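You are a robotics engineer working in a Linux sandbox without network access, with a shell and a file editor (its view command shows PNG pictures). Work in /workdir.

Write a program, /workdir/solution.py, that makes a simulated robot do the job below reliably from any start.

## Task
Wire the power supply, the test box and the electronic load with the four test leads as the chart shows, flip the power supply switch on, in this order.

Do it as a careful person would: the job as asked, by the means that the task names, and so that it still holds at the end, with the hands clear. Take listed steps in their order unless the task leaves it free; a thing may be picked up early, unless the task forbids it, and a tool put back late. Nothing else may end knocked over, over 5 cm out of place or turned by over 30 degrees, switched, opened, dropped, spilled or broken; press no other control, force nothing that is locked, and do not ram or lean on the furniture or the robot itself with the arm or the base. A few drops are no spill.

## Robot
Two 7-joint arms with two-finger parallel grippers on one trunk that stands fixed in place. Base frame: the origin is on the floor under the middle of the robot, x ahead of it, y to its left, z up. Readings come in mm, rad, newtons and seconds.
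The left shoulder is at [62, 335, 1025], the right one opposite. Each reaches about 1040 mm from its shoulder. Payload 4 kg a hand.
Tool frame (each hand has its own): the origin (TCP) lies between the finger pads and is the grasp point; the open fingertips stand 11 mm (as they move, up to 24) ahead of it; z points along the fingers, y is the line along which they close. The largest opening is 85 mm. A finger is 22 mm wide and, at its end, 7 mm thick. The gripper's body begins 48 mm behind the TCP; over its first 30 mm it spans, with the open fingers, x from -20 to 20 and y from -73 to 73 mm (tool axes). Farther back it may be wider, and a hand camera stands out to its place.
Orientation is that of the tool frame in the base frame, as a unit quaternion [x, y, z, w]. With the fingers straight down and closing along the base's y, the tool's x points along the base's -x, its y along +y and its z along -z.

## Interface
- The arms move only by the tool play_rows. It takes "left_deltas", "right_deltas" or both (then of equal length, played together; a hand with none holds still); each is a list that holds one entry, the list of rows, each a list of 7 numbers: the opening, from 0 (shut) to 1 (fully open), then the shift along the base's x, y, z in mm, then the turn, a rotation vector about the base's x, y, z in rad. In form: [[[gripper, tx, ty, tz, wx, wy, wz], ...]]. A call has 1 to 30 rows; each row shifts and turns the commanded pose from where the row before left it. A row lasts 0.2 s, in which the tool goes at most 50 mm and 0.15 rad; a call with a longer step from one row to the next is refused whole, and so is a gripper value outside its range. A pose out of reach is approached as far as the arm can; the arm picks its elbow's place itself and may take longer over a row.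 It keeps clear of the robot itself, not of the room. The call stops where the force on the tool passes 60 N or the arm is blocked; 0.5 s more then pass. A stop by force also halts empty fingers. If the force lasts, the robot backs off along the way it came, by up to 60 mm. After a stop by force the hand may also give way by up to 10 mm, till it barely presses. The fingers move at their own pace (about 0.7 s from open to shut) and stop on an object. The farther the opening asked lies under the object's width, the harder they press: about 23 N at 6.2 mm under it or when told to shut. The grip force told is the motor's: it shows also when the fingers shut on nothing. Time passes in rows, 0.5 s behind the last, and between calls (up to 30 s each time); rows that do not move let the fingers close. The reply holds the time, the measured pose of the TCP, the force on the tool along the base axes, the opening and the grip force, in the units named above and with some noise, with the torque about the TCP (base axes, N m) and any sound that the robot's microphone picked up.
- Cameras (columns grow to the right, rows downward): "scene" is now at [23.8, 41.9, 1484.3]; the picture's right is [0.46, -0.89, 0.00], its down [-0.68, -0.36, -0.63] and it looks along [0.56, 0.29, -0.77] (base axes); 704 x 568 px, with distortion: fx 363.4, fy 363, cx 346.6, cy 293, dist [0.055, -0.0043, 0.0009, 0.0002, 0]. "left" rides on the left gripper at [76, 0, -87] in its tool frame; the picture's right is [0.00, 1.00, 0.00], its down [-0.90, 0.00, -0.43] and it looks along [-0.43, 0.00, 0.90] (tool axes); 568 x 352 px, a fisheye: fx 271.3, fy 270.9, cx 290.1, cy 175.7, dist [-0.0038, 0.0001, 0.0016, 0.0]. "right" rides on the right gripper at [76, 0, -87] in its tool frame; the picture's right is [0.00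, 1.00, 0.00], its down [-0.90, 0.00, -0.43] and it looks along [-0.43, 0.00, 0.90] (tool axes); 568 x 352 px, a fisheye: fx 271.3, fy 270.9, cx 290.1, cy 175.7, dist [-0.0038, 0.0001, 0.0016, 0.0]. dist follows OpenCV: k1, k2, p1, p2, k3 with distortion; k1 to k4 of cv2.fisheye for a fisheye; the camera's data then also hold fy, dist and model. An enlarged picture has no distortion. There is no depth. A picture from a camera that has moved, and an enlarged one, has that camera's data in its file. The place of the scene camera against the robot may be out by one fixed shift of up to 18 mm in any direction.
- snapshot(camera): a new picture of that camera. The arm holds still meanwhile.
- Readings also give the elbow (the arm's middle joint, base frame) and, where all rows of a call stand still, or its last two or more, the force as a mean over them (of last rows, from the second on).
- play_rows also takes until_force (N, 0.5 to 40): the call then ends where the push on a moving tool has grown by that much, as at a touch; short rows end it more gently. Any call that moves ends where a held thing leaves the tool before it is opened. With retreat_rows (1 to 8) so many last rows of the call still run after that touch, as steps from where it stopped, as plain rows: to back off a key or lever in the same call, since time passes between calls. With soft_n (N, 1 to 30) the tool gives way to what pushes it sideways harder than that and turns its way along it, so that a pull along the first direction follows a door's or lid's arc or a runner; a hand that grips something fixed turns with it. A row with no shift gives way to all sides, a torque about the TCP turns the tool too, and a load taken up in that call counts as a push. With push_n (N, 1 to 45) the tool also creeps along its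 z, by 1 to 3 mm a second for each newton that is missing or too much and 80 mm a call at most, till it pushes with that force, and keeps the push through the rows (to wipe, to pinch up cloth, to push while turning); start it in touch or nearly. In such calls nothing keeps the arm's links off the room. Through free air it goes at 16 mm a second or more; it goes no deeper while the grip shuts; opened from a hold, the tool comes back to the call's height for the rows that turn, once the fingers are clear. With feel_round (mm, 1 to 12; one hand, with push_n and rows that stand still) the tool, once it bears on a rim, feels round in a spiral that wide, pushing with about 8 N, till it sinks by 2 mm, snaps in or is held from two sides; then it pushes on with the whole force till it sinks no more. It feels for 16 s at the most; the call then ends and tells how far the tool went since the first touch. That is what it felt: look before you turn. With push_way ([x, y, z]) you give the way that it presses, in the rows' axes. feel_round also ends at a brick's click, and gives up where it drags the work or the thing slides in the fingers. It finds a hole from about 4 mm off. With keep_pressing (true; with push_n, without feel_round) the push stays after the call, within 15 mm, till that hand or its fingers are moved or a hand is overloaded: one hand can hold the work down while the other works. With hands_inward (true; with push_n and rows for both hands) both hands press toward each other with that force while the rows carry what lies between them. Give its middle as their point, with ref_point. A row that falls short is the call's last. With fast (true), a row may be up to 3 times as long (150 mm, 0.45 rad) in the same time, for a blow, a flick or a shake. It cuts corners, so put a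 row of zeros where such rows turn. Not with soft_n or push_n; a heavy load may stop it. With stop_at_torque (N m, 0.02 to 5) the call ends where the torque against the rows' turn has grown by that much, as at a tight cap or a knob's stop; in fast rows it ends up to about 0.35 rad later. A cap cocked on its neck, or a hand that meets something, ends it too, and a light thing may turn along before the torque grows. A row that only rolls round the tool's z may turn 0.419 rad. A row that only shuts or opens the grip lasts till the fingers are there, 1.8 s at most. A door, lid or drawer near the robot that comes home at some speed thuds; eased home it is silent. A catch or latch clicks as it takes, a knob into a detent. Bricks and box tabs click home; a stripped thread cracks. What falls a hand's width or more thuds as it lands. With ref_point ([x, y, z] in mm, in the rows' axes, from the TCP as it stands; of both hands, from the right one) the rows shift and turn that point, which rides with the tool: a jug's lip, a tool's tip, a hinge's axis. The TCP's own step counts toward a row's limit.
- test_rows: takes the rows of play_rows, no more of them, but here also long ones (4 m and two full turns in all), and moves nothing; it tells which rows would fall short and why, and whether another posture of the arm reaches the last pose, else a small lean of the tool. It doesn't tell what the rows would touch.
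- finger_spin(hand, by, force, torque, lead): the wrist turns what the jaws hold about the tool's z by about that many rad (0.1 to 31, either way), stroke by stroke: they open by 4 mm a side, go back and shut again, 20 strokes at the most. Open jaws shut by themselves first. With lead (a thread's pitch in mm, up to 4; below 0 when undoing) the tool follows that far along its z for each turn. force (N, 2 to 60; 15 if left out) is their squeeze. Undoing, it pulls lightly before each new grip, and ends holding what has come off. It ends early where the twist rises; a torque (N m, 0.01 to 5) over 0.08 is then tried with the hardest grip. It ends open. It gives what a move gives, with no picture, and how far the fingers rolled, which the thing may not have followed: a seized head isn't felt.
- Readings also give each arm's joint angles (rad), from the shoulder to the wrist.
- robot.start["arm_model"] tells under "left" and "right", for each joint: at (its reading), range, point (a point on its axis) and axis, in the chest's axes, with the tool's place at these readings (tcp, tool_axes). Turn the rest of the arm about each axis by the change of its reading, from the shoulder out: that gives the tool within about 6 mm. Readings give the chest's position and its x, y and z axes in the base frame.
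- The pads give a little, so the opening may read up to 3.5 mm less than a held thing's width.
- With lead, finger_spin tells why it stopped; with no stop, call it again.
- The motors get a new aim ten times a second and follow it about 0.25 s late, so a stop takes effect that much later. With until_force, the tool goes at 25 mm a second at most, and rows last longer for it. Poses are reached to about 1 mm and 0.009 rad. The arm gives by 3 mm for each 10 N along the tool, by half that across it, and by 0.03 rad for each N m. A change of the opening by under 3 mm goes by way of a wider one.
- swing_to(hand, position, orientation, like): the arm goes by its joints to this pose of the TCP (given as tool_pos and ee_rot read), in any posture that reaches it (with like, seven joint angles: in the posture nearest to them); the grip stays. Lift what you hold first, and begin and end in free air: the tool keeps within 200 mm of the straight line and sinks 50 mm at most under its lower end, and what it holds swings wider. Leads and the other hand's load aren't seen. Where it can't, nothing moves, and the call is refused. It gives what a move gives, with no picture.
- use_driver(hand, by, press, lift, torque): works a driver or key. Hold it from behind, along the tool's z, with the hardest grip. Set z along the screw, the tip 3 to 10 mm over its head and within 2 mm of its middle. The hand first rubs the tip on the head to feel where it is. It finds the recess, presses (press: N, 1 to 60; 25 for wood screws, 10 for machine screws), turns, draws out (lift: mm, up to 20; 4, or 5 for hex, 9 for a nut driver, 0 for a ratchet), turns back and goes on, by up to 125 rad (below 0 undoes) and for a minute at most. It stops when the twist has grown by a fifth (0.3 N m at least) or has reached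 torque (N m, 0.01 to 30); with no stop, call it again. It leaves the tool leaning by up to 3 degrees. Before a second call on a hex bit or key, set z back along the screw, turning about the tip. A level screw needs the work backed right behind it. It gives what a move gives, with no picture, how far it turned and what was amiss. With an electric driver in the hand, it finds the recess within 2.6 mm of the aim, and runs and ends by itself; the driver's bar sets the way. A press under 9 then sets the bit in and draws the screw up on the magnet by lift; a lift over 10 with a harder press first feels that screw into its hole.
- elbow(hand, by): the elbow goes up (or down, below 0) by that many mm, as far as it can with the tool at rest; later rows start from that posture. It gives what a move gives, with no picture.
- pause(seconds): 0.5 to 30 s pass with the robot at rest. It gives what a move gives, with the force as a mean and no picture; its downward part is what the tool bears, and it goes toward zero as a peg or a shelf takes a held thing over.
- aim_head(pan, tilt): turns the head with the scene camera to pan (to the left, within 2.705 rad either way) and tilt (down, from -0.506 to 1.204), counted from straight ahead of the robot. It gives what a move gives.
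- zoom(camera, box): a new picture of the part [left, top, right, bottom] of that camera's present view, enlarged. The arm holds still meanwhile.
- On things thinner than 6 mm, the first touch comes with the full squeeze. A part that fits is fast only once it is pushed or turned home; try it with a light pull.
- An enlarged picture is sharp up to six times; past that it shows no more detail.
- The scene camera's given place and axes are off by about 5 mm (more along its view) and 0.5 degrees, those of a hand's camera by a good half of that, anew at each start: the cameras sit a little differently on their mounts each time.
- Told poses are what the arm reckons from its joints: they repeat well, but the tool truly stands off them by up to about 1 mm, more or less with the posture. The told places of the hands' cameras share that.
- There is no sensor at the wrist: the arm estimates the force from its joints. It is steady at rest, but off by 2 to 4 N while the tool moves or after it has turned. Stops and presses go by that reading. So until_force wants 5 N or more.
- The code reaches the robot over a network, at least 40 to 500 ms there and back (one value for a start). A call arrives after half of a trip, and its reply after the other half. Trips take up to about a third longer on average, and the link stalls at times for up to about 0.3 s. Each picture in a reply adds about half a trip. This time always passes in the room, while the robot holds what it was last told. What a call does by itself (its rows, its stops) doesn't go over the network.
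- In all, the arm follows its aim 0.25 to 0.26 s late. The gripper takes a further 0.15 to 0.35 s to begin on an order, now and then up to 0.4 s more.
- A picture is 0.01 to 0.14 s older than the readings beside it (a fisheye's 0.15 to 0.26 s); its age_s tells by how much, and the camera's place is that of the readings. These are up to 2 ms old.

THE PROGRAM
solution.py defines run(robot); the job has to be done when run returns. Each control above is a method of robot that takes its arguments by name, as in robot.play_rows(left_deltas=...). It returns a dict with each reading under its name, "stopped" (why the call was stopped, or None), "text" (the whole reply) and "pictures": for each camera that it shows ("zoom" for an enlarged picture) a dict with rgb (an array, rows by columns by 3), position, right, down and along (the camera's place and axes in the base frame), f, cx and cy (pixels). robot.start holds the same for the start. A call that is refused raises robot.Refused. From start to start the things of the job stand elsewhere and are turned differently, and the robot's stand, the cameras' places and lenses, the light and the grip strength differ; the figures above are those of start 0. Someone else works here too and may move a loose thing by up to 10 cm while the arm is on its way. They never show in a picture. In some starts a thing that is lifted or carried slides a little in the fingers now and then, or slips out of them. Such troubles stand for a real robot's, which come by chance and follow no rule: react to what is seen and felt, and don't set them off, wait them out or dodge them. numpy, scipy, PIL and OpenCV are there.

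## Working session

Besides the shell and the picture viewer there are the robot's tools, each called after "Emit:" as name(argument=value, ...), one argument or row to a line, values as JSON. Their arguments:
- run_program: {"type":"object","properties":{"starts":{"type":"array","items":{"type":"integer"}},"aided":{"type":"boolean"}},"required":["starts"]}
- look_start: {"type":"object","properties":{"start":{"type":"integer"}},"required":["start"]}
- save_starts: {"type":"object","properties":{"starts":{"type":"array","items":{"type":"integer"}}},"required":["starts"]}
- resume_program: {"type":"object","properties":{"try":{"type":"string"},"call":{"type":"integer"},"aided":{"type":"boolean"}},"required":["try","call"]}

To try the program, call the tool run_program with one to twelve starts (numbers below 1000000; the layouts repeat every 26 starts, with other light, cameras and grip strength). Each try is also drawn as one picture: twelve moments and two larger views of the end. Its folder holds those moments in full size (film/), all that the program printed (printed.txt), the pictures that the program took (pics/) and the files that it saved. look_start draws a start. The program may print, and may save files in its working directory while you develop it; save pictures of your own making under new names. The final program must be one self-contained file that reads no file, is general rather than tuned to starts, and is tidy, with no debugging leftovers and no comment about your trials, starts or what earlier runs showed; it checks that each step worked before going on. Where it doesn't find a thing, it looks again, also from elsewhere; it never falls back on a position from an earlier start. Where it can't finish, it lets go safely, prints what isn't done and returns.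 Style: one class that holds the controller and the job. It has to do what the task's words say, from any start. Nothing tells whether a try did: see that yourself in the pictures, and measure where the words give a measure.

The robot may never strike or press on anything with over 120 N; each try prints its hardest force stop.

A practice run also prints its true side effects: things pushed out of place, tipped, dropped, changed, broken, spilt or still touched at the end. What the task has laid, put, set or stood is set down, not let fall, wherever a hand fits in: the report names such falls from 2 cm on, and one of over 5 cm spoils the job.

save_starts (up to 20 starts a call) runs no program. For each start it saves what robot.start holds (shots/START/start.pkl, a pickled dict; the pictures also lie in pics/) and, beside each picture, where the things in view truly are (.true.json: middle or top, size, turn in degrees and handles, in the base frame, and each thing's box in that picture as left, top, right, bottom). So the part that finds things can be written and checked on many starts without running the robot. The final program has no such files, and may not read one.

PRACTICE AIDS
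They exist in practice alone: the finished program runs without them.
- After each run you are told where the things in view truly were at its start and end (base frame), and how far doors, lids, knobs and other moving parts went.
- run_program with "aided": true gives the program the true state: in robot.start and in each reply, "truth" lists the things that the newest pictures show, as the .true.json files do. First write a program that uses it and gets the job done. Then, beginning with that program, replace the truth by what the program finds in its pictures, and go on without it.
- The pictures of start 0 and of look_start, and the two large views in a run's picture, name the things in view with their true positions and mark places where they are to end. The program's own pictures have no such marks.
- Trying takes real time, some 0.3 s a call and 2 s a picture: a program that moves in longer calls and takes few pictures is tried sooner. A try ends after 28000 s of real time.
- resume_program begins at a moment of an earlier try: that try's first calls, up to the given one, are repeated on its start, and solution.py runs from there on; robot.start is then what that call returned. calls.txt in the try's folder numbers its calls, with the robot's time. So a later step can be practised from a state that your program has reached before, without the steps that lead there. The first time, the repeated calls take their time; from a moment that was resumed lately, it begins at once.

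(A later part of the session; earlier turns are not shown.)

```bash
cd /workdir && sed -n 361,710p src/p2_job.py
```

```text
        plugs = []
        for place in places:
            seen = sorted(plugs + self.see_from_above(place, set(wanted)), key=lambda plug: -plug.score)
            plugs = [plug for rank, plug in enumerate(seen)
                     if all(np.linalg.norm(plug.middle - better.middle) > 10 for better in seen[:rank])]
            best = {colour: [p for p in plugs if p.colour == colour][:wanted.count(colour)] for colour in wanted}
            self.last_seen.update(best)
            if sum(plug.score > 0.73 for own in best.values() for plug in own) == len(wanted):
                break
        return [plug for colour in set(wanted) for plug in self.last_seen.get(colour, [])]

    def pick_up(self, plug):
        """Grips a lying plug by its barrel, after a close look at it, and lifts it; tells whether that worked."""
        self.openings[self.hand] = NARROW_OPENING
        above = plug.front - level_axes(plug.yaw) @ HOLD + 85 * UP
        try:
            self.move(above + 30 * UP, tool_axes(plug.yaw, TILT))
            self.move(above)
            seen = self.see_plugs(plug.middle, plug.yaw, 50, [plug.colour])
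            seen = [p for p in seen if np.linalg.norm(p.front - plug.front) < 10 and p.free]
            if not seen:
                raise Failed(f"the {plug.colour} plug does not lie free where it was seen")
            place, axes = seen[0].front - level_axes(seen[0].yaw) @ HOLD, tool_axes(seen[0].yaw, TILT)
            self.move(place + 60 * UP, axes)
            if self.reach(place + 18 * UP, pace=5, until_force=8):
                self.reach(place, pace=4, until_force=8)
            if self.pose()[0][2] > place[2] + 3:
                raise Failed(f"something lies in the way of the {plug.colour} plug")
            self.put_back = place, axes
            self.grip(0.0)
            if abs(self.width() - 2 * PLUG_RADIUS) > 1.2:
                raise Failed(f"the fingers did not get the {plug.colour} plug alone")
            self.move(place + (SOCKET_HEIGHT + 5) * UP, pace=15)
            return True
        except Failed as failure:
            print(f"Looking again: {failure}.")
            self.let_go()
            return False

    def cable_grip(self, plug, behind):
        """The place on a plug's cable, about so far behind it, and the heading at which the fingers find room."""
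        middle, grips = self.heading + 0.15 * np.sign(wrap(plug.yaw - self.heading)), []
        for number in range(5, len(plug.cable) - 3):
            spot, along = plug.cable[number], plug.cable[number - 3] - plug.cable[number + 3]
            yaw = middle + wrap(2 * (np.arctan2(along[1], along[0]) - middle)) / 2
            room = room_at(plug, spot + patch(-12, 12, 3, CABLE_OPENING / 2 + 7) @ level_axes(yaw)[:, :2].T).min()
            if self.fits(spot + (FINGER_CORNER[2] - PLUG_RADIUS) * UP, yaw, 0.0, 3):
                grips.append((min(room, 4) - 4 * (room < 1) - 0.025 * abs(4 * number - behind), spot, yaw))
        if not grips:
            raise Failed(f"the cable of the {plug.colour} plug cannot be reached")
        return max(grips, key=lambda grip: grip[0])[1:]

    def free_place(self, plug, spot, yaw, least):
        """The shift, of at least so many mm, and the turn of a grip on a plug's cable that lay the plug free."""
        shifts = np.array([[x, y, 0.0] for x, y in itertools.product(range(-120, 121, 8), repeat=2)])
        shifts = shifts[np.linalg.norm(shifts, axis=1) > least]
        passing = room_at(plug, spot + np.linspace(0, 1, 20)[:, None] * shifts[:, None]).min(1)
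        effort = np.linalg.norm(shifts, axis=1) / 60 + np.maximum(12 - passing, 0) / 4
        lead = plug.front - spot
        limp = max(np.linalg.norm(lead) / 75 - 1, 0)  # a long stretch of cable passes on a pull, but no push or turn
        effort += limp * 4 * (1 + unit(shifts) @ unit(lead))
        for socket in self.seated & set(self.wiring[plug.colour]):
            span = np.linalg.norm(spot + shifts - socket_point(self.panels, socket), axis=1)
            effort += np.maximum(span + np.linalg.norm(lead) - 0.9 * CABLE_LENGTH, 0) / 10
        body = np.linspace(plug.front + PIN * plug.way, plug.front - (BARREL + BOOT) * plug.way, 8) - spot
        options = []
        for turn in np.linspace(-1.7, 1.7, 18) - wrap(yaw - self.heading):
            room = room_at(plug, spot + shifts[:, None] + body @ level_axes(turn).T).min(1)
            askew = wrap(plug.yaw - self.heading) + turn
            costs = effort + np.maximum(34 - room, 0) / 5 + (0.4 + 4 * limp) * abs(turn) + askew ** 2
            options += [(cost, shift, turn) for cost, shift in zip(costs, shifts)]
        options.sort(key=lambda option: option[0])
        for _, shift, turn in options[:1000]:
            front = spot + shift + level_axes(turn) @ lead
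            if self.fits(front - level_axes(plug.yaw + turn) @ HOLD, plug.yaw + turn, TILT, 12):
                return shift, turn
        return options[0][1:]

    def draw_out(self, plug, behind, least):
        """Takes a plug that cannot be picked up where it lies to a free place, by its cable."""
        seen = self.see_from_above(plug.front - 50 * plug.way, [plug.colour])
        plug = next((p for p in seen if np.linalg.norm(p.front - plug.front) < 10), plug)
        spot, yaw = self.cable_grip(plug, behind)
        shift, turn = self.free_place(plug, spot, yaw, least)
        place = spot + (FINGER_CORNER[2] - PLUG_RADIUS + 0.3) * UP
        self.openings[self.hand] = CABLE_OPENING
        self.move(place + 110 * UP, tool_axes(yaw, 0.0))
        self.move(place + 60 * UP)
        if self.reach(place + 12 * UP, pace=5, until_force=8):
            self.reach(place, pace=3, until_force=6)
            self.grip(0.0)
            self.step(7 * UP)
            self.step(shift, turn * UP, pace=3, until_force=6)
            self.step(-6 * UP, pace=3, until_force=6)
        self.release(CABLE_OPENING)
        self.lift_clear()

    def release(self, opening=NARROW_OPENING - 1):
        """Opens the fingers a little and draws them off what they held."""
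        self.put_back = None
        self.grip(opening)
        self.step(-50 * self.pose()[1][:, 2], pace=15)

    def lift_clear(self):
        """Lifts the empty hand high above the leads; one that has caught on a finger is slackened so that it drops."""
        start = self.pose()[0]
        for _ in range(4):
            if self.rise(200, pace=6, until_force=8):
                return
            self.reach(start, pace=15)
            self.grip(self.openings[self.hand] + 6)

    def let_go(self):
        """Sets down whatever the fingers hold where it was taken from, and takes the hand off."""
        if self.put_back and self.width() > 2:
            place, axes = self.put_back
            position = self.pose()[0]
            if position[2] > place[2] + 10:
                ahead = level_axes(self.heading)[:, 0]
                self.step(ahead * min(0.0, (place - position) @ ahead), pace=5, until_force=15)
                self.reach(place + (SOCKET_HEIGHT + 5) * UP, axes, pace=25)
                self.reach(place + UP, pace=5, until_force=6)
        self.release()
        self.lift_clear()

    # Plugging in

    def approach(self, socket):
        """The heading into a socket and the hand's lean there."""
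        return self.panels[SOCKETS[socket][0]].yaw, LEANS.get(socket, 0.0)

    def place_plug(self, held, front, socket, **options):
        """Brings a plug, held at that pose in the tool's axes, to a place, level and pointing into a socket."""
        yaw, lean = self.approach(socket)
        _, left, up = tool_axes(0, TILT, lean) @ held.way
        fix = Rotation.from_euler("zy", [-left, min(up, 0.12)]).as_matrix()
        axes = level_axes(yaw) @ fix @ tool_axes(0, TILT, lean)
        self.move(front - axes @ held.front, axes, **options)
        if abs(self.width() - 2 * PLUG_RADIUS) > 1.5:
            raise Failed("the plug slipped out of the fingers")

    def see_held_plug(self):
        """A view of the held plug, and its pose in the tool's axes as seen there."""
        position, axes = self.pose()
        front = position + axes @ WELL_HELD.front
        view = self.look(front, 34)
        front, way, quality = fit_plug(view, front, axes @ tool_axes(0, TILT).T)
        return view, SimpleNamespace(front=(front - position) @ axes, way=way @ axes, quality=quality)

    def track(self, view, socket, share):
        """Shifts an instrument's place to where a view shows the rim of its socket; returns the socket's pixel."""
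        panel, expected = self.panels[SOCKETS[socket][0]], socket_point(self.panels, socket)
        pixel = socket_pixel(view, expected, panel.yaw, share)
        if pixel is not None:
            panel.origin = panel.origin + on_plane(view, pixel, expected, UP) - expected
        return pixel

    def plug_in(self, socket):
        """Carries the held plug to a socket, finds the hole, pushes the plug home and lets go of it."""
        yaw = self.approach(socket)[0]
        ahead, left, _ = level_axes(yaw).T
        target, plane = socket_point(self.panels, socket), UP
        position, axes = self.pose()
        offset = position + axes @ WELL_HELD.front - target
        if abs(offset @ left) > 12:
            self.move(position - ahead * max(0.0, offset @ ahead + CARRY_OUT), pace=25)
            self.place_plug(WELL_HELD, target - CARRY_OUT * ahead + 12 * UP, socket, pace=25)
        for sideways, upward in ((0, 0), (0, 0), (0, 1.5), (0, -1.5), (1.5, 0), (-1.5, 0)):
            self.place_plug(WELL_HELD, target - STANDOFF * ahead, socket, pace=15)
            view, held = self.see_held_plug()
            slip, pitch = (tool_axes(0, TILT) @ held.front - HOLD)[0], (tool_axes(0, TILT) @ held.way)[2]
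            if held.quality < 0.6 or not -6 < slip < 12 or not -0.33 < pitch < 0.2:
                raise Failed("the plug sits badly in the fingers")
            pixel = socket_pixel(view, target, yaw, 0.25)
            if pixel is not None:
                target = on_plane(view, pixel, target, plane)
            self.place_plug(held, target - (PIN + 4) * ahead + sideways * left + upward * UP, socket, pace=10)
            self.snapped = False
            self.step(ahead * 19, pace=2, until_force=7)
            gap = self.gap(target, held.front, ahead)
            if gap > PIN - 5:
                target, plane = target - (gap - PIN) * ahead, ahead
            elif self.push_home(socket, target):
                return self.release()
            self.step(ahead * (self.gap(target, held.front, ahead) - PIN - 12), pace=8)
        raise Failed("the plug does not find its socket")

    def gap(self, target, point, ahead):
        """How far a point that rides with the tool is in front of a target."""
        position, axes = self.pose()
        return (target - position - axes @ point) @ ahead

    def push_home(self, socket, target):
        """Pushes a plug till it snaps in and bottoms, too lightly to shift the instrument; tells whether it snapped."""
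        ahead = level_axes(self.approach(socket)[0])[:, 0]
        rest, aim = self.force(), self.pose()[0] @ ahead
        for push in [4.0] + [2.0] * 10:
            before, load = self.pose()[0] @ ahead, self.force() - rest
            self.step(push * ahead + RELIEF * (load - (load @ ahead) * ahead))
            aim += push
            lag = aim - self.pose()[0] @ ahead
            pressure = ((rest - self.force()) @ ahead + lag / GIVE) / 2
            sliding = self.pose()[0] @ ahead - before > 0.7
            most = 8.0 if self.snapped and not sliding else SAFE_PUSH[SOCKETS[socket][0]]
            if pressure > most + 2 * sliding or self.gap(target, FINGER_CORNER, ahead) < 0:
                break
        self.step(-GIVE * max(pressure, 0.0) * ahead)
        return self.snapped

    def see_socket(self, socket):
        """How far the plug in a socket stands out; None if there is no plug."""
        for turn in (0.0, 0.25, -0.25):
            yaw = self.approach(socket)[0]
            self.face(socket_point(self.panels, socket, out=20), 190, yaw + turn, TILT, slope=-0.06)
            view = self.look(socket_point(self.panels, socket, out=20), 36)
            self.track(view, socket, 0.3)
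            gap, quality = plug_in_socket(view, socket_point(self.panels, socket), yaw)
            if quality > 0.5:
                return gap
            if self.track(view, socket, 0.8) is not None:
                break
            if not turn:
                self.find_again(SOCKETS[socket][0])
        return None

    def pull_out(self, socket, gap):
        """Grips the plug that stands so far out of a socket, and pulls it right out."""
        yaw, lean = self.approach(socket)
        ahead, axes = level_axes(yaw)[:, 0], tool_axes(yaw, TILT, lean)
        target = socket_point(self.panels, socket)
        place = target - (gap + 2) * ahead - axes @ WELL_HELD.front
        self.openings[self.hand] = NARROW_OPENING - 1
        self.move(place - 45 * axes[:, 2], axes)
        if not self.reach(place, pace=5, until_force=8):
            raise Failed("a plug cannot be reached in its socket")
        self.put_back = self.on_table(target - 90 * ahead) - level_axes(yaw) @ HOLD, tool_axes(yaw, TILT)
        self.grip(0.0)
        self.step((gap - STANDOFF) * ahead, pace=3)

    def confirm(self, socket):
        """Notes whether a socket has its plug; one that stands out is pulled and plugged in again."""
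        self.seated.discard(socket)
        for _ in range(3):
            gap = self.see_socket(socket)
            if gap is None:
                return
            if gap < 2.8:
                return self.seated.add(socket)
            self.pull_out(socket, gap)
            self.plug_in(socket)
        raise Failed("a plug does not stay in its socket")

    def plug_next(self, empty):
        """Fills one of the empty sockets, if need be after drawing its plug out from among the leads."""
        balked = None
        for behind, least in ((20, 20), (20, 40), (20, 60), (80, 40), (130, 60), (20, 80), (50, 20)):
            moves = plan_moves(self.find_loose_plugs(empty), self.wiring, self.seated, self.panels)
            if not moves:
                raise Failed(f"no loose {' or '.join(set(empty.values()))} plug is to be seen")
            plug, socket = moves[0]
            if not plug.free or balked and np.linalg.norm(balked.front - plug.front) < 10:
                self.draw_out(plug, behind, least)
            elif self.pick_up(plug):
                self.plug_in(socket)
                self.last_seen[plug.colour] = [p for p in self.last_seen[plug.colour] if p is not plug]
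                return self.confirm(socket)
            balked = plug if plug.free else None
            if self.in_doubt:
                return
        raise Failed(f"the {plug.colour} plug cannot be picked up")

    def wire(self, instrument):
        """Makes the leads join an instrument to the test box; tells whether they were found to do so already."""
        sockets = {socket: colour for colour, ends in self.wiring.items() for socket in ends
                   if any(SOCKETS[end][0] == instrument for end in ends)}
        self.take_over(instrument)
        failures = 0
        for attempt in range(20):
            try:
                if (self.hand, instrument) not in self.surveyed:
                    self.survey(instrument)
                if self.in_doubt or self.seated >= set(sockets):
                    for socket in sorted(sockets):
                        self.confirm(socket)
                    self.in_doubt = False
                if self.seated >= set(sockets):
                    return attempt == 0
                self.plug_next({socket: colour for socket, colour in sockets.items() if socket not in self.seated})
            except Failed as failure:
                failures += 1
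                if failures > 6:
                    raise
                print(f"Trying again: {failure}.")
                self.let_go()
                self.in_doubt = True
        raise Failed(f"the leads of the {instrument} do not stay in")

    # Switching on

    def display_lit(self):
        """Whether the supply's display shows digits that outshine the panel above them."""
        panel = self.panels["supply"]
        self.face(panel_point(panel, 0, up=30), 200, panel.yaw, 1.3 * TILT)
        view = self.look(panel_point(panel, 0, up=40), 45)
        digits, ground = (pick(view.rgb, project(view, [[panel_point(panel, along, up=up) for along in range(-28, 29)]
                                                        for up in ups]))[..., 1] for ups in (range(37, 47), (57, 58)))
        return np.percentile(digits, 90) > 0.8 * np.median(ground)

    def switch_on(self):
        """Presses the "I" half of the supply's rocker with the shut fingers till the display lights up."""
        self.take_over("supply")
        panel = self.panels["supply"]
        ahead, axes = level_axes(panel.yaw)[:, 0], tool_axes(panel.yaw, 1.3 * TILT)
        self.openings[self.hand] = 0.0
        for travel, most in ((24, 8), (25.5, 11), (27, 14)):
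            self.rise(130)
            start = panel_point(panel, ROCKER + 7, out=25) - axes @ FINGER_CORNER
            self.move(start - 90 * axes[:, 2], axes)
            self.move(start, pace=15)
            self.step(travel * ahead, pace=2, until_force=most)
            self.reach(start, pace=12)
            if self.display_lit():
                return
        raise Failed("the supply does not come on")

    def run(self):
        """Wires both sides, goes over them till one is found whole after the other, and switches on."""
        try:
            for self.hand in SIDE:
                self.park()
            self.find_bench()
            if not any(self.wire(instrument) for instrument in ("supply", "load") * 3):
                raise Failed("the leads do not stay in")
            self.switch_on()
        except Exception as failure:
            empty = [f"{name} {label}" for socket, (name, _, _, label) in enumerate(SOCKETS)
                     if socket not in self.seated and any(socket in ends for ends in self.wiring.values())]
            print(f"Not done: {failure}. The supply is not switched on.",
                  f"Sockets without their plug: {', '.join(empty) or 'none'}." if self.wiring else "Nothing is wired.")
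            self.let_go()
        self.park()


def run(robot):
    WiringJob(robot).run()
```

```bash
cd /workdir && cat src/dev.py; cat build.sh; cat tmp/show.py; cat tmp/ed.py
```

```text
# ---- practice only ----
import pickle, time, traceback
np.set_printoptions(precision=1, suppress=True, linewidth=200)
MODE = "fronts"
RESUME = []
LOG = open("log.txt", "w"); JOINTS = open("joints.txt", "w")
def log(*a):
    print(*a, file=LOG, flush=True)
class Proxy:
    def __init__(s, robot):
        s.r = robot; s.start = robot.start; s.Refused = robot.Refused; s.n = 0; s.truth = robot.start.get("truth", []); s.t = 0; s.all = {}; s.hist = [(0, s.truth)]
    def __getattr__(s, name):
        def call(**k):
            rep = getattr(s.r, name)(**k); s.n += 1
            if rep.get("truth") is not None and name in ("zoom", "snapshot"):
                s.truth = rep["truth"]; s.hist.append((s.n, s.truth))
                for t in s.truth:
                    o = s.all.get(t["name"])
                    if o and "screw" not in t["name"] and "plug" not in t["name"] and "lead" not in t["name"] and np.linalg.norm(np.subtract(o["centre"], t["centre"])) > 1.5: log("   !!MOVED #%d" % s.n, t["name"], o["centre"], t["centre"])
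                    s.all[t["name"]] = t
            s.t = rep.get("time", s.t)
            extra = [l for l in rep["text"].splitlines() if l.startswith("heard")]
            why = str(rep.get("stopped")).replace("the force on the tool changed by as much as was asked", "touch").split("; the commanded")[0]
            if rep.get("stopped") or extra: log("   #%d" % s.n, why if rep.get("stopped") else "", *extra)
            if "left_joint angles" in rep: print(s.n, *[np.array(rep[h + k]).round(2).tolist() for h in SIDE for k in ("_joint angles", "_tool_pos")], file=JOINTS, flush=True)
            if name == "play_rows":
                for l in rep["text"].splitlines():
                    if "short" in l: log("   #%d SHORT" % s.n, l[:260], np.array(rep["left_joint angles"]), np.array(rep["right_joint angles"]))
            return rep
        return call
def true_plugs(P, colour=None):
    out = []
    for t in P.truth:
        if t["name"].endswith(" plug") and (colour is None or t["name"].startswith(colour)):
            a = np.radians(t["yaw"] + 90); out.append((np.array(t["centre"]) + 11 * np.array([np.cos(a), np.sin(a), 0]), a, t))
    return out
_calibrate, _sight, _spix = calibrate, sight_sockets, socket_pixel
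def calibrate(s, p, h, d):
    r = _calibrate(s, p, h, d); log("calib n", len(s), "z %.1f" % r[0]["box"].origin[2], "mount", r[1][:3], np.degrees(r[1][3:]).round(2), "misfit %.2f" % r[2]); return r
def sight_sockets(v, p):
    r = _sight(v, p); log("  sighted", list(r)); return r
_plan = plan_moves
def plan_moves(*a):
    r = _plan(*a); log("      plan", [s for p, s in r]); return r
class Dev(WiringJob):
    def tag(s): return "[#%d t%.0f %s]" % (s.robot.n, s.robot.t, s.hand[0])
    def show_panels(s):
        for n, name, first, deep in (("supply", "power supply", 14, 70), ("box", "test box", 85, 75), ("load", "electronic load", 26, 70)):
            t = s.robot.all.get(name); p = s.panels[n]; e = ""
            if t:
                a = np.radians(t["yaw"] + 90); o = np.array([*t["centre"][:2], 782]) + level_axes(a) @ [-deep, first, 0]
                e = ("err", (p.origin - o) @ level_axes(a), round(np.degrees(wrap(p.yaw - a)), 1))
            log("   ", n, p.origin, round(np.degrees(p.yaw), 1), *e)
    def find_bench(s):
        super().find_bench(); log(s.tag(), "bench", s.wiring); s.show_panels()
    def find_box(s):
        super().find_box(); log(s.tag(), "box"); s.show_panels()
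    def find_again(s, i):
        global find_front
        keep = find_front
        def f(v, n, p):
            r = keep(v, n, p); log("      front", n, (r[0].origin - p.origin) @ level_axes(p.yaw), "%.1f q %.2f" % (np.degrees(r[0].yaw - p.yaw), r[1])); return r
        find_front = f; log(s.tag(), "FIND_AGAIN", i)
        try: super().find_again(i)
        finally: find_front = keep
    def lift_clear(s):
        n = s.robot.n; super().lift_clear()
        if s.robot.n - n > 2: log(s.tag(), "SNAG", s.robot.n - n)
    def free_wrist(s):
        j = np.array(s.now[s.hand + "_joint angles"]); super().free_wrist()
        if j[5] > 0: log(s.tag(), "FLIPPED", j, np.array(s.now[s.hand + "_joint angles"]))
    def survey(s, i):
        super().survey(i); log(s.tag(), "survey", i); s.show_panels()
    def see_plugs(s, centre, yaw, half, colours):
        r = super().see_plugs(centre, yaw, half, colours)
        pickle.dump(dict(centre=centre, yaw=yaw, half=half, colours=colours, mount=s.mounts[s.hand], panels=s.panels, seated=set(s.seated), truth=s.robot.truth, hand=s.hand), open("see_%03d.pkl" % s.robot.n, "wb"))
        log(s.tag(), "see", centre, half)
        for p in r:
            T = true_plugs(s.robot, p.colour); e = ""
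            if T:
                f, a, t = min(T, key=lambda x: np.linalg.norm(x[0] - p.front)); e = ("err", (p.front - f) @ level_axes(a), round(np.degrees(wrap(p.yaw - a))), "tilt", t["tilt"])
            log("     ", p.colour, "%.2f" % p.score, p.front[:2], round(np.degrees(p.yaw)), {c: round(x) for c, x in p.clutter.items() if x > 0.5}, "AWK" * p.awkward, "" if p.free else "HEMMED", p.under or "", *e)
        return r
    def pick_up(s, plug, *a, **k):
        s.picks += 1
        if s.picks > 20: raise RuntimeError("enough")
        log(s.tag(), "PICK", plug.colour, plug.front[:2]); return super().pick_up(plug, *a, **k)
    def grip(s, o):
        super().grip(o); log(s.tag(), "grip", o, "->", s.width(), s.now[s.hand + "_grasp_force"], s.pose()[0], s.force())
    def see_held_plug(s):
        v, h = super().see_held_plug(); s.held = h; pos, ax = s.pose(); f = pos + ax @ h.front; e = ""
        pickle.dump(dict(mount=s.mounts[s.hand], pos=pos, axes=ax, panels=s.panels, truth=s.robot.truth, socket=s.cur), open("held_%03d.pkl" % s.robot.n, "wb"))
        T = true_plugs(s.robot)
        if T:
            tf, a, t = min(T, key=lambda x: np.linalg.norm(x[0] - f)); e = ("err", (f - tf) @ level_axes(a), "tilt", t["tilt"])
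        w = tool_axes(0, TILT) @ h.way
        log(s.tag(), "held slip", tool_axes(0, TILT) @ h.front - HOLD, "yaw,pitch", np.degrees(w[1:]), "q %.2f" % h.quality, *e)
        return v, h
    cur = None; picks = 0
    def plug_in(s, socket):
        global socket_pixel
        def sp(v, m, y, sh):
            r = _spix(v, m, y, sh); log("      socket", None if r is None else (on_plane(v, r, m, level_axes(y)[:, 0]) - m) @ level_axes(y)); return r
        s.cur = socket; log(s.tag(), "PLUG_IN", socket); socket_pixel = sp
        try: super().plug_in(socket)
        finally: socket_pixel = _spix
    def push_home(s, socket, target):
        ahead = level_axes(s.approach(socket)[0])[:, 0]; held = getattr(s, "held", WELL_HELD); s.ax = level_axes(s.approach(socket)[0]); s.f0 = s.force()
        s.watch = (target, held, ahead); s.seq = ["%.1f/%.0f" % (s.gap(target, held.front, ahead), -s.force() @ ahead)]; r = None; s.side = []
        try:
            r = super().push_home(socket, target)
            return r
        finally: s.watch = None; log(s.tag(), "push", r, *s.seq); log("      side R%.1f" % RELIEF, *s.side)
    def draw_out(s, plug, *a):
        log(s.tag(), "DRAW", plug.colour, plug.front[:2]); return super().draw_out(plug, *a)
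    def free_place(s, plug, spot, yaw, least):
        r = super().free_place(plug, spot, yaw, least); log("      grip at %.0f" % np.linalg.norm(spot - plug.front), "yaw %.0f" % np.degrees(wrap(yaw - s.heading)), "shift", r[0] @ level_axes(s.heading), "turn %.0f" % np.degrees(r[1])); return r
    def pull_out(s, socket, gap):
        log(s.tag(), "PULL_OUT", socket); super().pull_out(socket, gap); log(s.tag(), "pulled", s.width(), s.force())
    def track(s, view, socket, share):
        o = socket_point(s.panels, socket); r = super().track(view, socket, share); log("      track", share, None if r is None else socket_point(s.panels, socket) - o); return r
    def see_socket(s, socket):
        global plug_in_socket
        keep = plug_in_socket
        def f(v, p, y):
            r = keep(v, p, y); e = ""
            pickle.dump(dict(mount=s.mounts[s.hand], point=p, yaw=y, truth=s.robot.truth, socket=socket), open("sock_%03d.pkl" % s.robot.n, "wb"))
            T = true_plugs(s.robot)
            if T:
                tf, a, t = min(T, key=lambda x: np.linalg.norm(x[0] - p)); e = ("true", (p - tf) @ level_axes(y), t["tilt"])
            log(s.tag(), "SOCKET", socket, "gap %.1f q %.2f" % r, *e); return r
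        plug_in_socket = f
        try: return super().see_socket(socket)
        finally: plug_in_socket = keep
    watch = None
    def step(s, *a, **k):
        r = super().step(*a, **k)
        if s.watch:
            target, held, ahead = s.watch; s.seq.append("%.1f/%.0f%s" % (s.gap(target, held.front, ahead), -s.force() @ ahead, "*" * s.snapped)); s.side.append("%.0f,%.0f" % tuple(((s.force() - s.f0) @ s.ax)[1:]))
        elif "until_force" in k and not r: log("      guarded", s.pose()[0], s.force())
        return r
    def wire(s, instrument):
        try: return s.wire2(instrument)
        except Failed: raise
        except Exception: traceback.print_exc(file=LOG); raise
    def wire2(s, instrument):
        if MODE == "switch":
            s.take_over(instrument); s.survey(instrument); return True
        log(s.tag(), "WIRE", instrument); return super().wire(instrument)
    def switch_on(s):
        log(s.tag(), "SWITCH")
        if MODE == "fronts":
            rng = np.random.default_rng(s.robot.n)
            for i in ("load", "box", "supply"):
                s.take_over("load" if i == "load" else "supply"); p = s.panels[i]
                s.panels[i] = SimpleNamespace(origin=p.origin + [*rng.uniform(-70, 70, 2), 0], yaw=p.yaw + rng.uniform(-.3, .3)); s.rise(200); s.find_again(i)
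                log("      FRONT ERR", i, (s.panels[i].origin - p.origin) @ level_axes(p.yaw), "%.1f" % np.degrees(s.panels[i].yaw - p.yaw)); s.panels[i] = p
        try: super().switch_on()
        finally: log(s.tag(), "switch", s.robot.all.get("power supply switch", {}).get("now"))
_print = print
def print(*a, **k):
    _print(*a, **k)
    if "file" not in k: _print(*a, file=LOG, flush=True)
def resumed(robot):
    import glob
    best = None
    for name in RESUME:
        r, n = name.split(":"); r = "/workdir/runs/" + r.replace("_", "_start")
        t = [l.split() for l in open(r + "/calls.txt") if l.split()[0] == n][0]
        d = pickle.load(open(r + "/see_%03d.pkl" % int(n), "rb"))
        miss = min(np.linalg.norm(np.array(robot.start[h + "_tool_pos"])[:2] - d["centre"][:2]) for h in SIDE)
        tt = [float(x) for x in t[1:] if x.replace(".", "").isdigit()][0]
        if best is None or abs(tt - robot.start["time"]) < best[0]: best = (abs(tt - robot.start["time"]), d, int(n))
    d = best[1]; P = Proxy(robot); st = dict(robot.start)
    st["pictures"] = {c: robot.snapshot(camera=c)["pictures"][c] for c in ("scene", "left", "right")}
    if "arm_model" not in st: st["arm_model"] = pickle.load(open("/workdir/shots/0/start.pkl", "rb"))["arm_model"]
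    P.start = st; P.n = best[2] + 3; job = Dev(P); job.hand = d.get("hand", "left"); job.panels = job.surveys[job.hand] = d["panels"]; job.mounts[job.hand] = d["mount"]
    job.seated = set(d["seated"]); job.heading = d["panels"]["box"].yaw
    job.wiring = {'red': [0, 2], 'black': [1, 3], 'yellow': [6, 9], 'blue': [7, 8]}; job.surveyed = {(job.hand, 'supply')} | ({(job.hand, 'load')} if not set(d['colours']) & {'red', 'black'} else set())
    return P, job, "supply" if set(d["colours"]) & {"red", "black"} else "load"
def run(robot):
    t = time.time()
    if RESUME: P, job, side = resumed(robot)
    else: P = Proxy(robot); job = Dev(P)
    try:
        if RESUME: any(job.wire(i) for i in ('supply', 'load') * 3); job.switch_on(); job.park()
        else: job.run()
    except Exception: traceback.print_exc(file=LOG); LOG.flush(); print("CRASH", traceback.format_exc()[-150:])
    finally: pickle.dump(P.hist, open("hist.pkl", "wb"))
    print("end", job.tag(), sorted(job.seated), "real %.0f" % (time.time() - t))
#!/bin/sh
cd /workdir
if [ "$1" = dev ]; then cat src/p*.py src/dev.py > solution.py; else cat src/p*.py > solution.py; fi
python3 -m py_compile solution.py && wc -l solution.py
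exec(open('/workdir/tmp/t.py').read())
# usage: show.py cols size run:n,n,n run:n ...
cols,size=int(sys.argv[1]),int(sys.argv[2]); ims=[]
for a in sys.argv[3:]:
    r,ns=a.split(':'); r=glob.glob('/workdir/runs/'+r.replace('_','_start'))[0]
    for n in ns.split(','):
        im=cv2.imread(picof(r,int(n)))[...,::-1]; k=size/im.shape[1]; im=cv2.resize(im,None,fx=k,fy=k,interpolation=cv2.INTER_AREA).copy()
        cv2.putText(im,a.split(':')[0]+' #'+n,(4,16),0,0.5,(255,255,0),1); ims.append(im)
save('/workdir/tmp/a.png',grid(ims,cols))
def sub(f, a, b):
    s = open(f).read(); assert s.count(a) == 1, (f, a[:60], s.count(a)); open(f, 'w').write(s.replace(a, b))
def between(f, a, b, new):
    s = open(f).read(); i = s.index(a); j = s.index(b, i); open(f, 'w').write(s[:i] + new + s[j:])
p0, p1, p2, dev = ['/workdir/src/' + n for n in ('p0_head.py', 'p1_plug.py', 'p2_job.py', 'dev.py')]
```

```bash
cd /workdir && sed -n 20,190p runs/032_start150/log.txt | cut -c1-200
```

```text
    supply [696.3 193.1 783. ] 5.1 err [1.3 0.1 1. ] 0.1
    box [680.7  60.9 783. ] -0.1 err [0.7 0.9 1. ] -0.1
    load [ 676.8 -195.2  783. ] -0.7 err [-3.2  0.8  1. ] -0.7
[#31 t55 l] see [559.7 102.9 747.4] 165
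      black 0.89 [630.1 180. ] 0 {}   {'red'} err [ 1.1 -1.   1.4] 0 tilt 90
      black 0.86 [630.1 240.3] -1 {}    err [ 1.1 -0.3  1.4] 1 tilt 90
      black 0.73 [512.7 186.5] 1 {'red': 53, 'black': 5}  HEMMED  err [-116.3    5.5    1.4] 1 tilt 90
      black 0.67 [466.7 183.7] -177 {'red': 35, 'black': 2} AWK HEMMED {'red'} err [-162.3    2.7    1.4] -177 tilt 90
      red 0.94 [648.9 125. ] -21 {}   {'black'} err [0.6 0.4 1.4] 1 tilt 90
      red 0.94 [615.6  71.2] -25 {}    err [0.2 1.1 1.4] 0 tilt 90
      plan [3, 1, 2, 0]
[#31 t55 l] PICK black [630.1 180. ]
[#35 t60 l] see [616.1 179.9 747.4] 50
      black 0.90 [629.6 181.2] 0 {}    err [0.6 0.2 1.4] 0 tilt 90
[#39 t69 l] grip 0.0 -> 12.9 42.9 [606.3 180.6 768.5] [ 0.7 -2.2 -2.2]
[#40 t71 l] PLUG_IN 3
[#45 t78 l] held slip [ 0.4  0.5 -0.6] yaw,pitch [-0.4  0.1] q 0.71 err [0.3 0.7 0.9] tilt 90
      socket [0.  0.  0.1]
   #47 stopped in row 11 (left hand): touch
      guarded [652.5  26.3 804.5] [1.5 0.1 0.4]
   #50  heard: snap
[#53 t90 l] push True 5.2/-1 5.3/7 4.4/9 1.9/8* 0.7/6* 0.4/9* 0.3/-2*
      side R0.2 1,2 2,4 2,2 0,0 1,2 -3,-5
[#54 t93 l] grip 21.0 -> 20.3 0.0 [657.5  26.3 804.7] [ 1.4  0.  -1.2]
      track 0.3 [0.5 0.1 0. ]
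[#58 t97 l] SOCKET 3 gap -0.2 q 0.75 true [1.2 1.  1. ] 89
[#61 t101 l] see [618.3 149.2 747.4] 165
      black 0.87 [623.8 243.1] 37 {}   {'red'} err [-0.1 -1.6  0.4] 1 tilt 90
      red 0.94 [604.8  50. ] -37 {}    err [-22.4  -1.1   0.4] 180 tilt 91
      red 0.94 [622.3 113.6] 11 {}    err [-22.6  -0.4   0.4] -180 tilt 90
      plan [2, 0, 1]
[#61 t101 l] PICK red [604.8  50. ]
[#65 t108 l] see [593.6  58.5 747.4] 50
      red 0.92 [605.   50.2] -37 {'black': 5}  HEMMED  err [-22.5  -1.4   0.4] 180 tilt 91
Looking again: the red plug does not lie free where it was seen.
[#66 t110 l] grip 21.0 -> 21.3 0.0 [586.3  63.7 852.8] [ 2.9 -0.2  1.9]
[#71 t119 l] see [604.9 134.7 747.4] 165
      black 0.87 [623.9 243.4] 37 {}   {'red'} err [ 0.1 -1.5  0.4] 1 tilt 90
      red 0.94 [622.1 113.3] 11 {}   {'black'} err [-22.4  -0.2   0.4] 180 tilt 90
      red 0.94 [604.5  50. ] -37 {'black': 5}    err [-22.2  -1.    0.4] 180 tilt 91
      plan [1, 2, 0]
[#71 t119 l] PICK black [623.9 243.4]
[#75 t125 l] see [612.7 234.9 747.4] 50
      black 0.84 [623.3 245.1] 37 {}    err [0.7 0.3 0.4] 1 tilt 90
[#79 t134 l] grip 0.0 -> 12.9 43.2 [604.9 231.6 767.7] [-1.1 -1.6  0.2]
[#80 t136 l] PLUG_IN 1
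[#85 t142 l] held slip [-0.7  1.2 -0.2] yaw,pitch [0.1 0.3] q 0.72 err [0.2 1.3 0.3] tilt 90
      socket [ 0.   1.  -0.6]
   #87 stopped in row 11 (left hand): touch
      guarded [671.8 155.3 802.6] [1.4 0.1 1.4]
   #91  heard: snap
[#94 t156 l] push True 4.4/-1 4.3/7 3.4/9 1.0/10 0.1/9* -0.7/10* -0.7/17* -0.7/-2*
      side R0.2 2,2 2,4 1,4 -0,0 0,2 2,2 -3,-3
[#95 t158 l] grip 21.0 -> 21.7 0.0 [676.9 156.1 802.6] [-0.3 -0.3  2.1]
      track 0.3 [-0.1  0.5  0. ]
[#99 t163 l] SOCKET 1 gap -0.0 q 0.74 true [0.9 0.8 1. ] 90
[#102 t167 l] see [600.9  84.6 747.4] 165
      red 0.94 [617.8 112.8] 14 {}   {'black'} err [-23.1   0.2   0.4] -180 tilt 87
      red 0.93 [606.8  52.5] -31 {}    err [-23.1  -0.9   0.4] 180 tilt 90
      plan [2, 0]
[#102 t167 l] PICK red [606.8  52.5]
[#106 t172 l] see [594.8  59.8 747.4] 50
      red 0.92 [606.8  53. ] -31 {}    err [-22.8  -1.3   0.4] 180 tilt 90
[#110 t181 l] grip 0.0 -> 12.9 42.6 [586.8  65.2 767.5] [ 1.   0.2 -1.5]
[#111 t183 l] PLUG_IN 2
[#114 t186 l] held slip [ 0.5  0.5 -0.2] yaw,pitch [-0.4 -0. ] q 0.74 err [-22.5  -0.3   0.9] tilt 90
      socket [-0.  -0.3  0.1]
   #116 stopped in row 11 (left hand): touch
      guarded [652.5  55.2 803. ] [ 0.5 -0.8 -0.6]
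   #120  heard: snap
[#122 t199 l] push True 5.5/-1 5.5/8 5.0/10 2.5/8 0.8/6* 0.7/10* 0.7/1*
      side R0.2 3,3 2,3 -0,2 0,2 1,2 -3,-3
[#123 t201 l] grip 21.0 -> 20.3 0.2 [657.5  55.5 803.2] [ 1.7 -1.1  0.4]
      track 0.3 [-0.1  0.2  0. ]
[#127 t206 l] SOCKET 2 gap -0.0 q 0.73 true [23.2  1.2  1. ] 90
[#130 t210 l] see [604.3 109.3 747.4] 165
      red 0.93 [654.6 116.6] 49 {} AWK HEMMED {'black'} err [-24.5   1.9  -4.6] -178 tilt 65
      plan [0]
[#130 t210 l] DRAW red [654.6 116.6]
[#133 t213 l] see [621.5  79.  747.4] 165
      red 0.93 [654.7 116.3] 45 {} AWK HEMMED {'black'} err [-24.4   2.2  -4.6] 178 tilt 65
      grip at 153 yaw 9 shift [-31.9  -8.4   0. ] turn -61
[#138 t224 l] grip 0.0 -> 2.1 42.7 [529.4  28.4 766. ] [-0.7  0.6  0.6]
[#142 t232 l] grip 14.0 -> 14.0 0.2 [497.6  21.2 766.7] [-0.7 -0.6 -0.1]
[#147 t245 l] see [645.3 106.  747.4] 165
      red 0.94 [616.7 103.7] 47 {}   {'black'} err [-23.9   1.9  -3.6] 177 tilt 68
      plan [0]
[#147 t245 l] PICK red [616.7 103.7]
[#151 t251 l] see [607.2  93.3 747.4] 50
      red 0.93 [616.8 106. ] 46 {'red': 4}    err [-25.7   0.4  -3.6] 176 tilt 68
[#155 t260 l] grip 0.0 -> 12.9 42.7 [600.8  90.1 767.8] [ 0.2  0.3 -0.3]
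[#156 t262 l] PLUG_IN 0
[#161 t268 l] held slip [-1.2  0.9 -0.3] yaw,pitch [ -0.4 -20.7] q 0.65 err [-24.4   0.   -4.3] tilt 68
Trying again: the plug sits badly in the fingers.
[#165 t278 l] grip 21.0 -> 21.7 0.1 [600.9  89.3 768.9] [-0.6  0.1 -0.2]
      track 0.3 [-0.   0.1  0. ]
[#170 t291 l] SOCKET 0 gap -2.0 q 0.42 true [ 0.9 40.8  1. ] 90
      track 0.8 [-0.  0.  0.]
      track 0.3 [-0.1 -0.2  0. ]
[#173 t295 l] SOCKET 1 gap -0.0 q 0.73 true [0.7 0.7 1. ] 90
      track 0.3 [-0.4  0.   0. ]
[#176 t299 l] SOCKET 2 gap 0.2 q 0.73 true [22.8  1.2  1. ] 90
      track 0.3 [ 0.4 -0.5  0. ]
[#179 t302 l] SOCKET 3 gap -0.0 q 0.74 true [1.2 0.7 1. ] 90
[#182 t306 l] see [607.2  93.3 747.4] 165
      red 0.92 [634.8 117.9] 35 {}   {'black'} err [-24.5   1.8  -5.6] 177 tilt 64
      plan [0]
[#182 t306 l] PICK red [634.8 117.9]
[#186 t311 l] see [623.2 109.9 747.4] 50
      red 0.90 [635.6 120. ] 31 {}    err [-26.5   0.6  -5.6] 173 tilt 64
[#190 t320 l] grip 0.0 -> 12.9 42.4 [616.1 108.1 767.7] [ 0.5 -0.5  1.2]
[#191 t322 l] PLUG_IN 0
[#196 t328 l] held slip [ 4.8  0.7 -3.8] yaw,pitch [ -0.1 -21.4] q 0.60 err [-30.5   1.3  -8.7] tilt 64
Trying again: the plug sits badly in the fingers.
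[#200 t338 l] grip 21.0 -> 21.7 0.2 [616.5 109.  768.8] [-0.9  1.3  1. ]
      track 0.3 [0.3 0.  0. ]
[#205 t350 l] SOCKET 0 gap -2.0 q 0.43 true [ 1.  40.6  1. ] 90
      track 0.8 [-0.  0.  0.]
      track 0.3 [0.1 0.2 0. ]
[#208 t353 l] SOCKET 1 gap -0.4 q 0.73 true [1.1 0.9 1. ] 90
      track 0.3 [-0.4  0.3  0. ]
[#211 t357 l] SOCKET 2 gap 0.2 q 0.73 true [22.8  1.   1. ] 90
      track 0.3 [0.4 0.1 0. ]
[#214 t360 l] SOCKET 3 gap -0.0 q 0.73 true [1.1 1.  1. ] 90
[#217 t364 l] see [623.2 109.9 747.4] 165
      red 0.93 [635.  119.3] 36 {}   {'black'} err [-24.4   2.2  -6.6] 179 tilt 62
      plan [0]
[#217 t364 l] PICK red [635.  119.3]
[#221 t370 l] see [623.7 111.1 747.4] 50
      red 0.90 [636.4 122.1] 31 {}    err [-27.2   0.8  -6.6] 174 tilt 62
[#225 t378 l] grip 0.0 -> 12.9 42.7 [616.3 110.5 768.4] [ 1.9  0.1 -0.1]
[#226 t380 l] PLUG_IN 0
[#231 t386 l] held slip [1.1 0.8 5.8] yaw,pitch [ -0.7 -15.5] q 0.51 err [-27.5   0.4   0.5] tilt 62
Trying again: the plug sits badly in the fingers.
[#235 t396 l] grip 21.0 -> 21.7 0.1 [616.7 110.6 768.5] [-0.6  0.5  0.1]
      track 0.3 [-0.3 -0.2  0. ]
[#240 t409 l] SOCKET 0 gap -2.0 q 0.41 true [ 0.8 40.7  1. ] 90
      track 0.8 [0. 0. 0.]
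      track 0.3 [0.1 0.1 0. ]
[#243 t412 l] SOCKET 1 gap -0.4 q 0.73 true [0.9 0.8 1. ] 90
      track 0.3 [-0.2  0.2  0. ]
[#246 t416 l] SOCKET 2 gap -0.4 q 0.73 true [23.   1.2  1. ] 90
      track 0.3 [-0.  -0.2  0. ]
[#249 t419 l] SOCKET 3 gap -0.0 q 0.73 true [0.9 1.  1. ] 90
[#252 t424 l] see [623.7 111.1 747.4] 165
      red 0.92 [635.1 120.7] 36 {}   {'black'} err [-23.9   1.4  -6.6] 179 tilt 61
      plan [0]
[#252 t424 l] PICK red [635.1 120.7]
[#256 t429 l] see [623.8 112.5 747.4] 50
      red 0.89 [636.8 123.5] 31 {}    err [-26.9   0.1  -6.6] 174 tilt 61
[#260 t438 l] grip 0.0 -> 12.9 43.0 [616.8 112.  767.6] [ 0.8 -2.1  0.5]
[#261 t439 l] PLUG_IN 0
[#266 t446 l] held slip [-1.   0.5  6.8] yaw,pitch [ -0.9 -17.1] q 0.52 err [-25.7   1.2   0. ] tilt 63
Trying again: the plug sits badly in the fingers.
[#270 t455 l] grip 21.0 -> 21.7 0.0 [616.9 112.3 768. ] [ 1.9  1.3 -1. ]
      track 0.3 [-0.1 -0.   0. ]
[#275 t468 l] SOCKET 0 gap -2.0 q 0.43 true [ 0.8 40.8  1. ] 90
      track 0.8 [-0.  0.  0.]
      track 0.3 [0.1 0.1 0. ]
[#278 t471 l] SOCKET 1 gap -0.4 q 0.73 true [0.9 0.8 1. ] 90
      track 0.3 [0.2 0.  0. ]
[#281 t475 l] SOCKET 2 gap 0.2 q 0.73 true [23.2  1.   1. ] 90
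      track 0.3 [0. 0. 0.]
[#284 t478 l] SOCKET 3 gap -0.2 q 0.73 true [1.2 1.  1. ] 90
[#287 t482 l] see [623.8 112.5 747.4] 165
      red 0.93 [635.7 122.6] 37 {}   {'black'} err [-24.8   1.2  -6.6] 179 tilt 61
      plan [0]
[#287 t482 l] PICK red [635.7 122.6]
[#291 t488 l] see [624.5 114.  747.4] 50
      red 0.88 [637.1 125.2] 31 {}    err [-27.6   0.1  -6.6] 173 tilt 61
[#295 t497 l] grip 0.0 -> 12.9 42.7 [617.3 113.4 767.6] [0.  0.1 2.8]
```

```bash
cd /workdir && python3 tmp/show.py 3 520 032_150:31,61,102,130,147,161 && grep -n "plan\|SOCKET\|held" runs/02[24]_start1[57][06]/log.txt | head -60
```

```text
runs/022_start150/log.txt:28:      plan [2, 0, 3, 1]
runs/022_start150/log.txt:34:[#35 t63 l] held slip [1.5 1.3 0. ] yaw,pitch [-0.   0.1] q 0.75 err [1.2 1.8 1.6] tilt 90
runs/022_start150/log.txt:43:[#48 t82 l] SOCKET 2 gap -0.0 q 0.72 true [1.1 1.5 0.9] 90
runs/022_start150/log.txt:48:      plan [0, 3, 1]
runs/022_start150/log.txt:54:[#62 t104 l] held slip [-0.5  1.5  0.2] yaw,pitch [-0.6 -2.3] q 0.70 err [1.3 2.  0.7] tilt 88
runs/022_start150/log.txt:63:[#75 t123 l] SOCKET 0 gap -0.2 q 0.72 true [1.8 1.3 0.9] 90
runs/022_start150/log.txt:69:      plan [3, 1]
runs/022_start150/log.txt:77:      plan [3, 1]
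runs/022_start150/log.txt:85:      plan [1, 3]
runs/022_start150/log.txt:91:[#117 t195 l] held slip [-0.4  1.8 -0.2] yaw,pitch [ 0.4 -0.2] q 0.75 err [1.  2.  0.4] tilt 90
runs/022_start150/log.txt:98:[#130 t215 l] SOCKET 1 gap -0.2 q 0.74 true [1.2 1.6 0.9] 90
runs/022_start150/log.txt:101:      plan [3]
runs/022_start150/log.txt:108:[#144 t236 l] held slip [-1.4  1.4  0.9] yaw,pitch [-0.3 -0.3] q 0.76 err [1.4 1.6 0.8] tilt 90
runs/022_start150/log.txt:117:[#157 t255 l] SOCKET 3 gap -0.2 q 0.74 true [1.5 1.9 0.9] 90
runs/022_start150/log.txt:119:[#159 t257 l] SOCKET 0 gap -0.0 q 0.71 true [1.9 1.  0.9] 90
runs/022_start150/log.txt:121:[#161 t260 l] SOCKET 1 gap -0.2 q 0.73 true [1.5 1.7 0.9] 90
runs/022_start150/log.txt:123:[#163 t262 l] SOCKET 2 gap -0.0 q 0.73 true [1.4 2.1 0.9] 90
runs/022_start150/log.txt:125:[#165 t264 l] SOCKET 3 gap -0.0 q 0.73 true [2.2 2.1 0.9] 90
runs/022_start150/log.txt:145:      plan [6, 9, 8, 7]
runs/022_start150/log.txt:151:[#195 t324 r] held slip [0.5 0.6 0.3] yaw,pitch [-0.1  1.1] q 0.69 err [-0.4  1.5  0.7] tilt 91
runs/022_start150/log.txt:160:[#208 t343 r] SOCKET 6 gap -0.0 q 0.74 true [-0.6  1.8  0.6] 90
runs/022_start150/log.txt:181:      plan [9, 7]
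runs/022_start150/log.txt:187:[#234 t384 r] held slip [ 0.1 -0.   0. ] yaw,pitch [-0.7 -0.2] q 0.73 err [-1.   1.2  1.1] tilt 90
runs/022_start150/log.txt:196:[#247 t403 r] SOCKET 9 gap -0.2 q 0.74 true [-0.8  1.9  0.6] 90
runs/022_start150/log.txt:200:      plan [7, 8]
runs/022_start150/log.txt:206:[#261 t425 r] held slip [-0.1 -0.4 -0.7] yaw,pitch [-0.   0.6] q 0.71 err [-0.7  1.5  0.6] tilt 90
runs/022_start150/log.txt:215:[#274 t444 r] SOCKET 7 gap 0.6 q 0.72 true [-0.6  1.8  0.6] 90
runs/022_start150/log.txt:218:      plan [8]
runs/022_start150/log.txt:225:      plan [8]
runs/022_start150/log.txt:231:[#301 t488 r] held slip [0.  0.6 0.3] yaw,pitch [-0.   0.1] q 0.68 err [-0.7  1.6  1. ] tilt 90
runs/022_start150/log.txt:240:[#312 t505 r] SOCKET 8 gap 0.8 q 0.73 true [0.3 1.9 0.6] 90
runs/022_start150/log.txt:242:[#314 t507 r] SOCKET 6 gap -0.2 q 0.74 true [-0.7  1.5  0.6] 90
runs/022_start150/log.txt:244:[#316 t510 r] SOCKET 7 gap -0.0 q 0.72 true [-0.7  1.5  0.6] 90
runs/022_start150/log.txt:246:[#318 t512 r] SOCKET 8 gap 0.8 q 0.74 true [0.3 1.9 0.6] 90
runs/022_start150/log.txt:248:[#320 t514 r] SOCKET 9 gap 0.2 q 0.75 true [-0.5  1.7  0.6] 90
runs/022_start150/log.txt:251:[#324 t522 l] SOCKET 0 gap -0.0 q 0.71 true [2.3 1.5 0.9] 90
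runs/022_start150/log.txt:253:[#326 t525 l] SOCKET 1 gap -0.2 q 0.74 true [1.5 1.6 0.9] 90
runs/022_start150/log.txt:255:[#328 t527 l] SOCKET 2 gap -0.0 q 0.72 true [1.7 2.2 0.9] 90
runs/022_start150/log.txt:257:[#330 t529 l] SOCKET 3 gap -0.6 q 0.72 true [2.1 2.2 0.9] 90
runs/022_start156/log.txt:28:      plan [2, 3, 1, 0]
runs/022_start156/log.txt:34:[#37 t63 l] held slip [-0.8  0.3  0.9] yaw,pitch [-0.   0.4] q 0.75 err [-0.1  0.3  1. ] tilt 90
runs/022_start156/log.txt:43:[#50 t82 l] SOCKET 2 gap -0.2 q 0.75 true [ 0.2  0.8 -0.1] 90
runs/022_start156/log.txt:48:      plan [0, 3, 1]
runs/022_start156/log.txt:55:[#64 t104 l] held slip [-0.5  0.6  0.6] yaw,pitch [-0.4 -0.2] q 0.72 err [-0.   0.7 -0.1] tilt 90
runs/022_start156/log.txt:64:[#76 t121 l] SOCKET 0 gap -0.2 q 0.73 true [-0.7  0.9 -0.1] 90
runs/022_start156/log.txt:68:      plan [3, 1]
runs/022_start156/log.txt:75:[#90 t142 l] held slip [-1.8  1.   0. ] yaw,pitch [ 0.1 -0.3] q 0.75 err [-0.8  1.2  0.7] tilt 90
runs/022_start156/log.txt:84:[#102 t159 l] SOCKET 3 gap -0.2 q 0.75 true [-0.3  0.2 -0.1] 90
runs/022_start156/log.txt:87:      plan [1]
runs/022_start156/log.txt:93:[#116 t181 l] held slip [-0.3  1.5  0.2] yaw,pitch [0.6 0.1] q 0.71 err [ 0.1  1.1 -0.2] tilt 90
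runs/022_start156/log.txt:103:[#132 t215 l] SOCKET 1 gap -0.2 q 0.75 true [ 0.3  0.7 -0.1] 90
runs/022_start156/log.txt:105:[#134 t217 l] SOCKET 0 gap -0.0 q 0.72 true [-1.4  1.3 -0.1] 90
runs/022_start156/log.txt:107:[#136 t219 l] SOCKET 1 gap -0.4 q 0.75 true [ 0.5  0.6 -0.1] 90
runs/022_start156/log.txt:109:[#138 t221 l] SOCKET 2 gap -0.0 q 0.73 true [ 0.5  1.2 -0.1] 90
runs/022_start156/log.txt:111:[#140 t223 l] SOCKET 3 gap -0.0 q 0.74 true [-0.1  0.3 -0.1] 90
runs/022_start156/log.txt:130:      plan [9, 8, 7, 6]
runs/022_start156/log.txt:136:[#166 t262 l] held slip [ 1.   0.6 -0.6] yaw,pitch [-0.   0.2] q 0.73 err [ 0.7  0.2 -0.4] tilt 90
runs/022_start156/log.txt:145:[#180 t281 l] SOCKET 9 gap -0.2 q 0.77 true [-2.1  1.3 -0.2] 90
runs/022_start156/log.txt:150:      plan [8, 7, 6]
runs/022_start156/log.txt:156:[#194 t305 l] held slip [0.1 0.2 0.5] yaw,pitch [-0.2  0.3] q 0.70 err [-0.1  0.  -0.7] tilt 90
```

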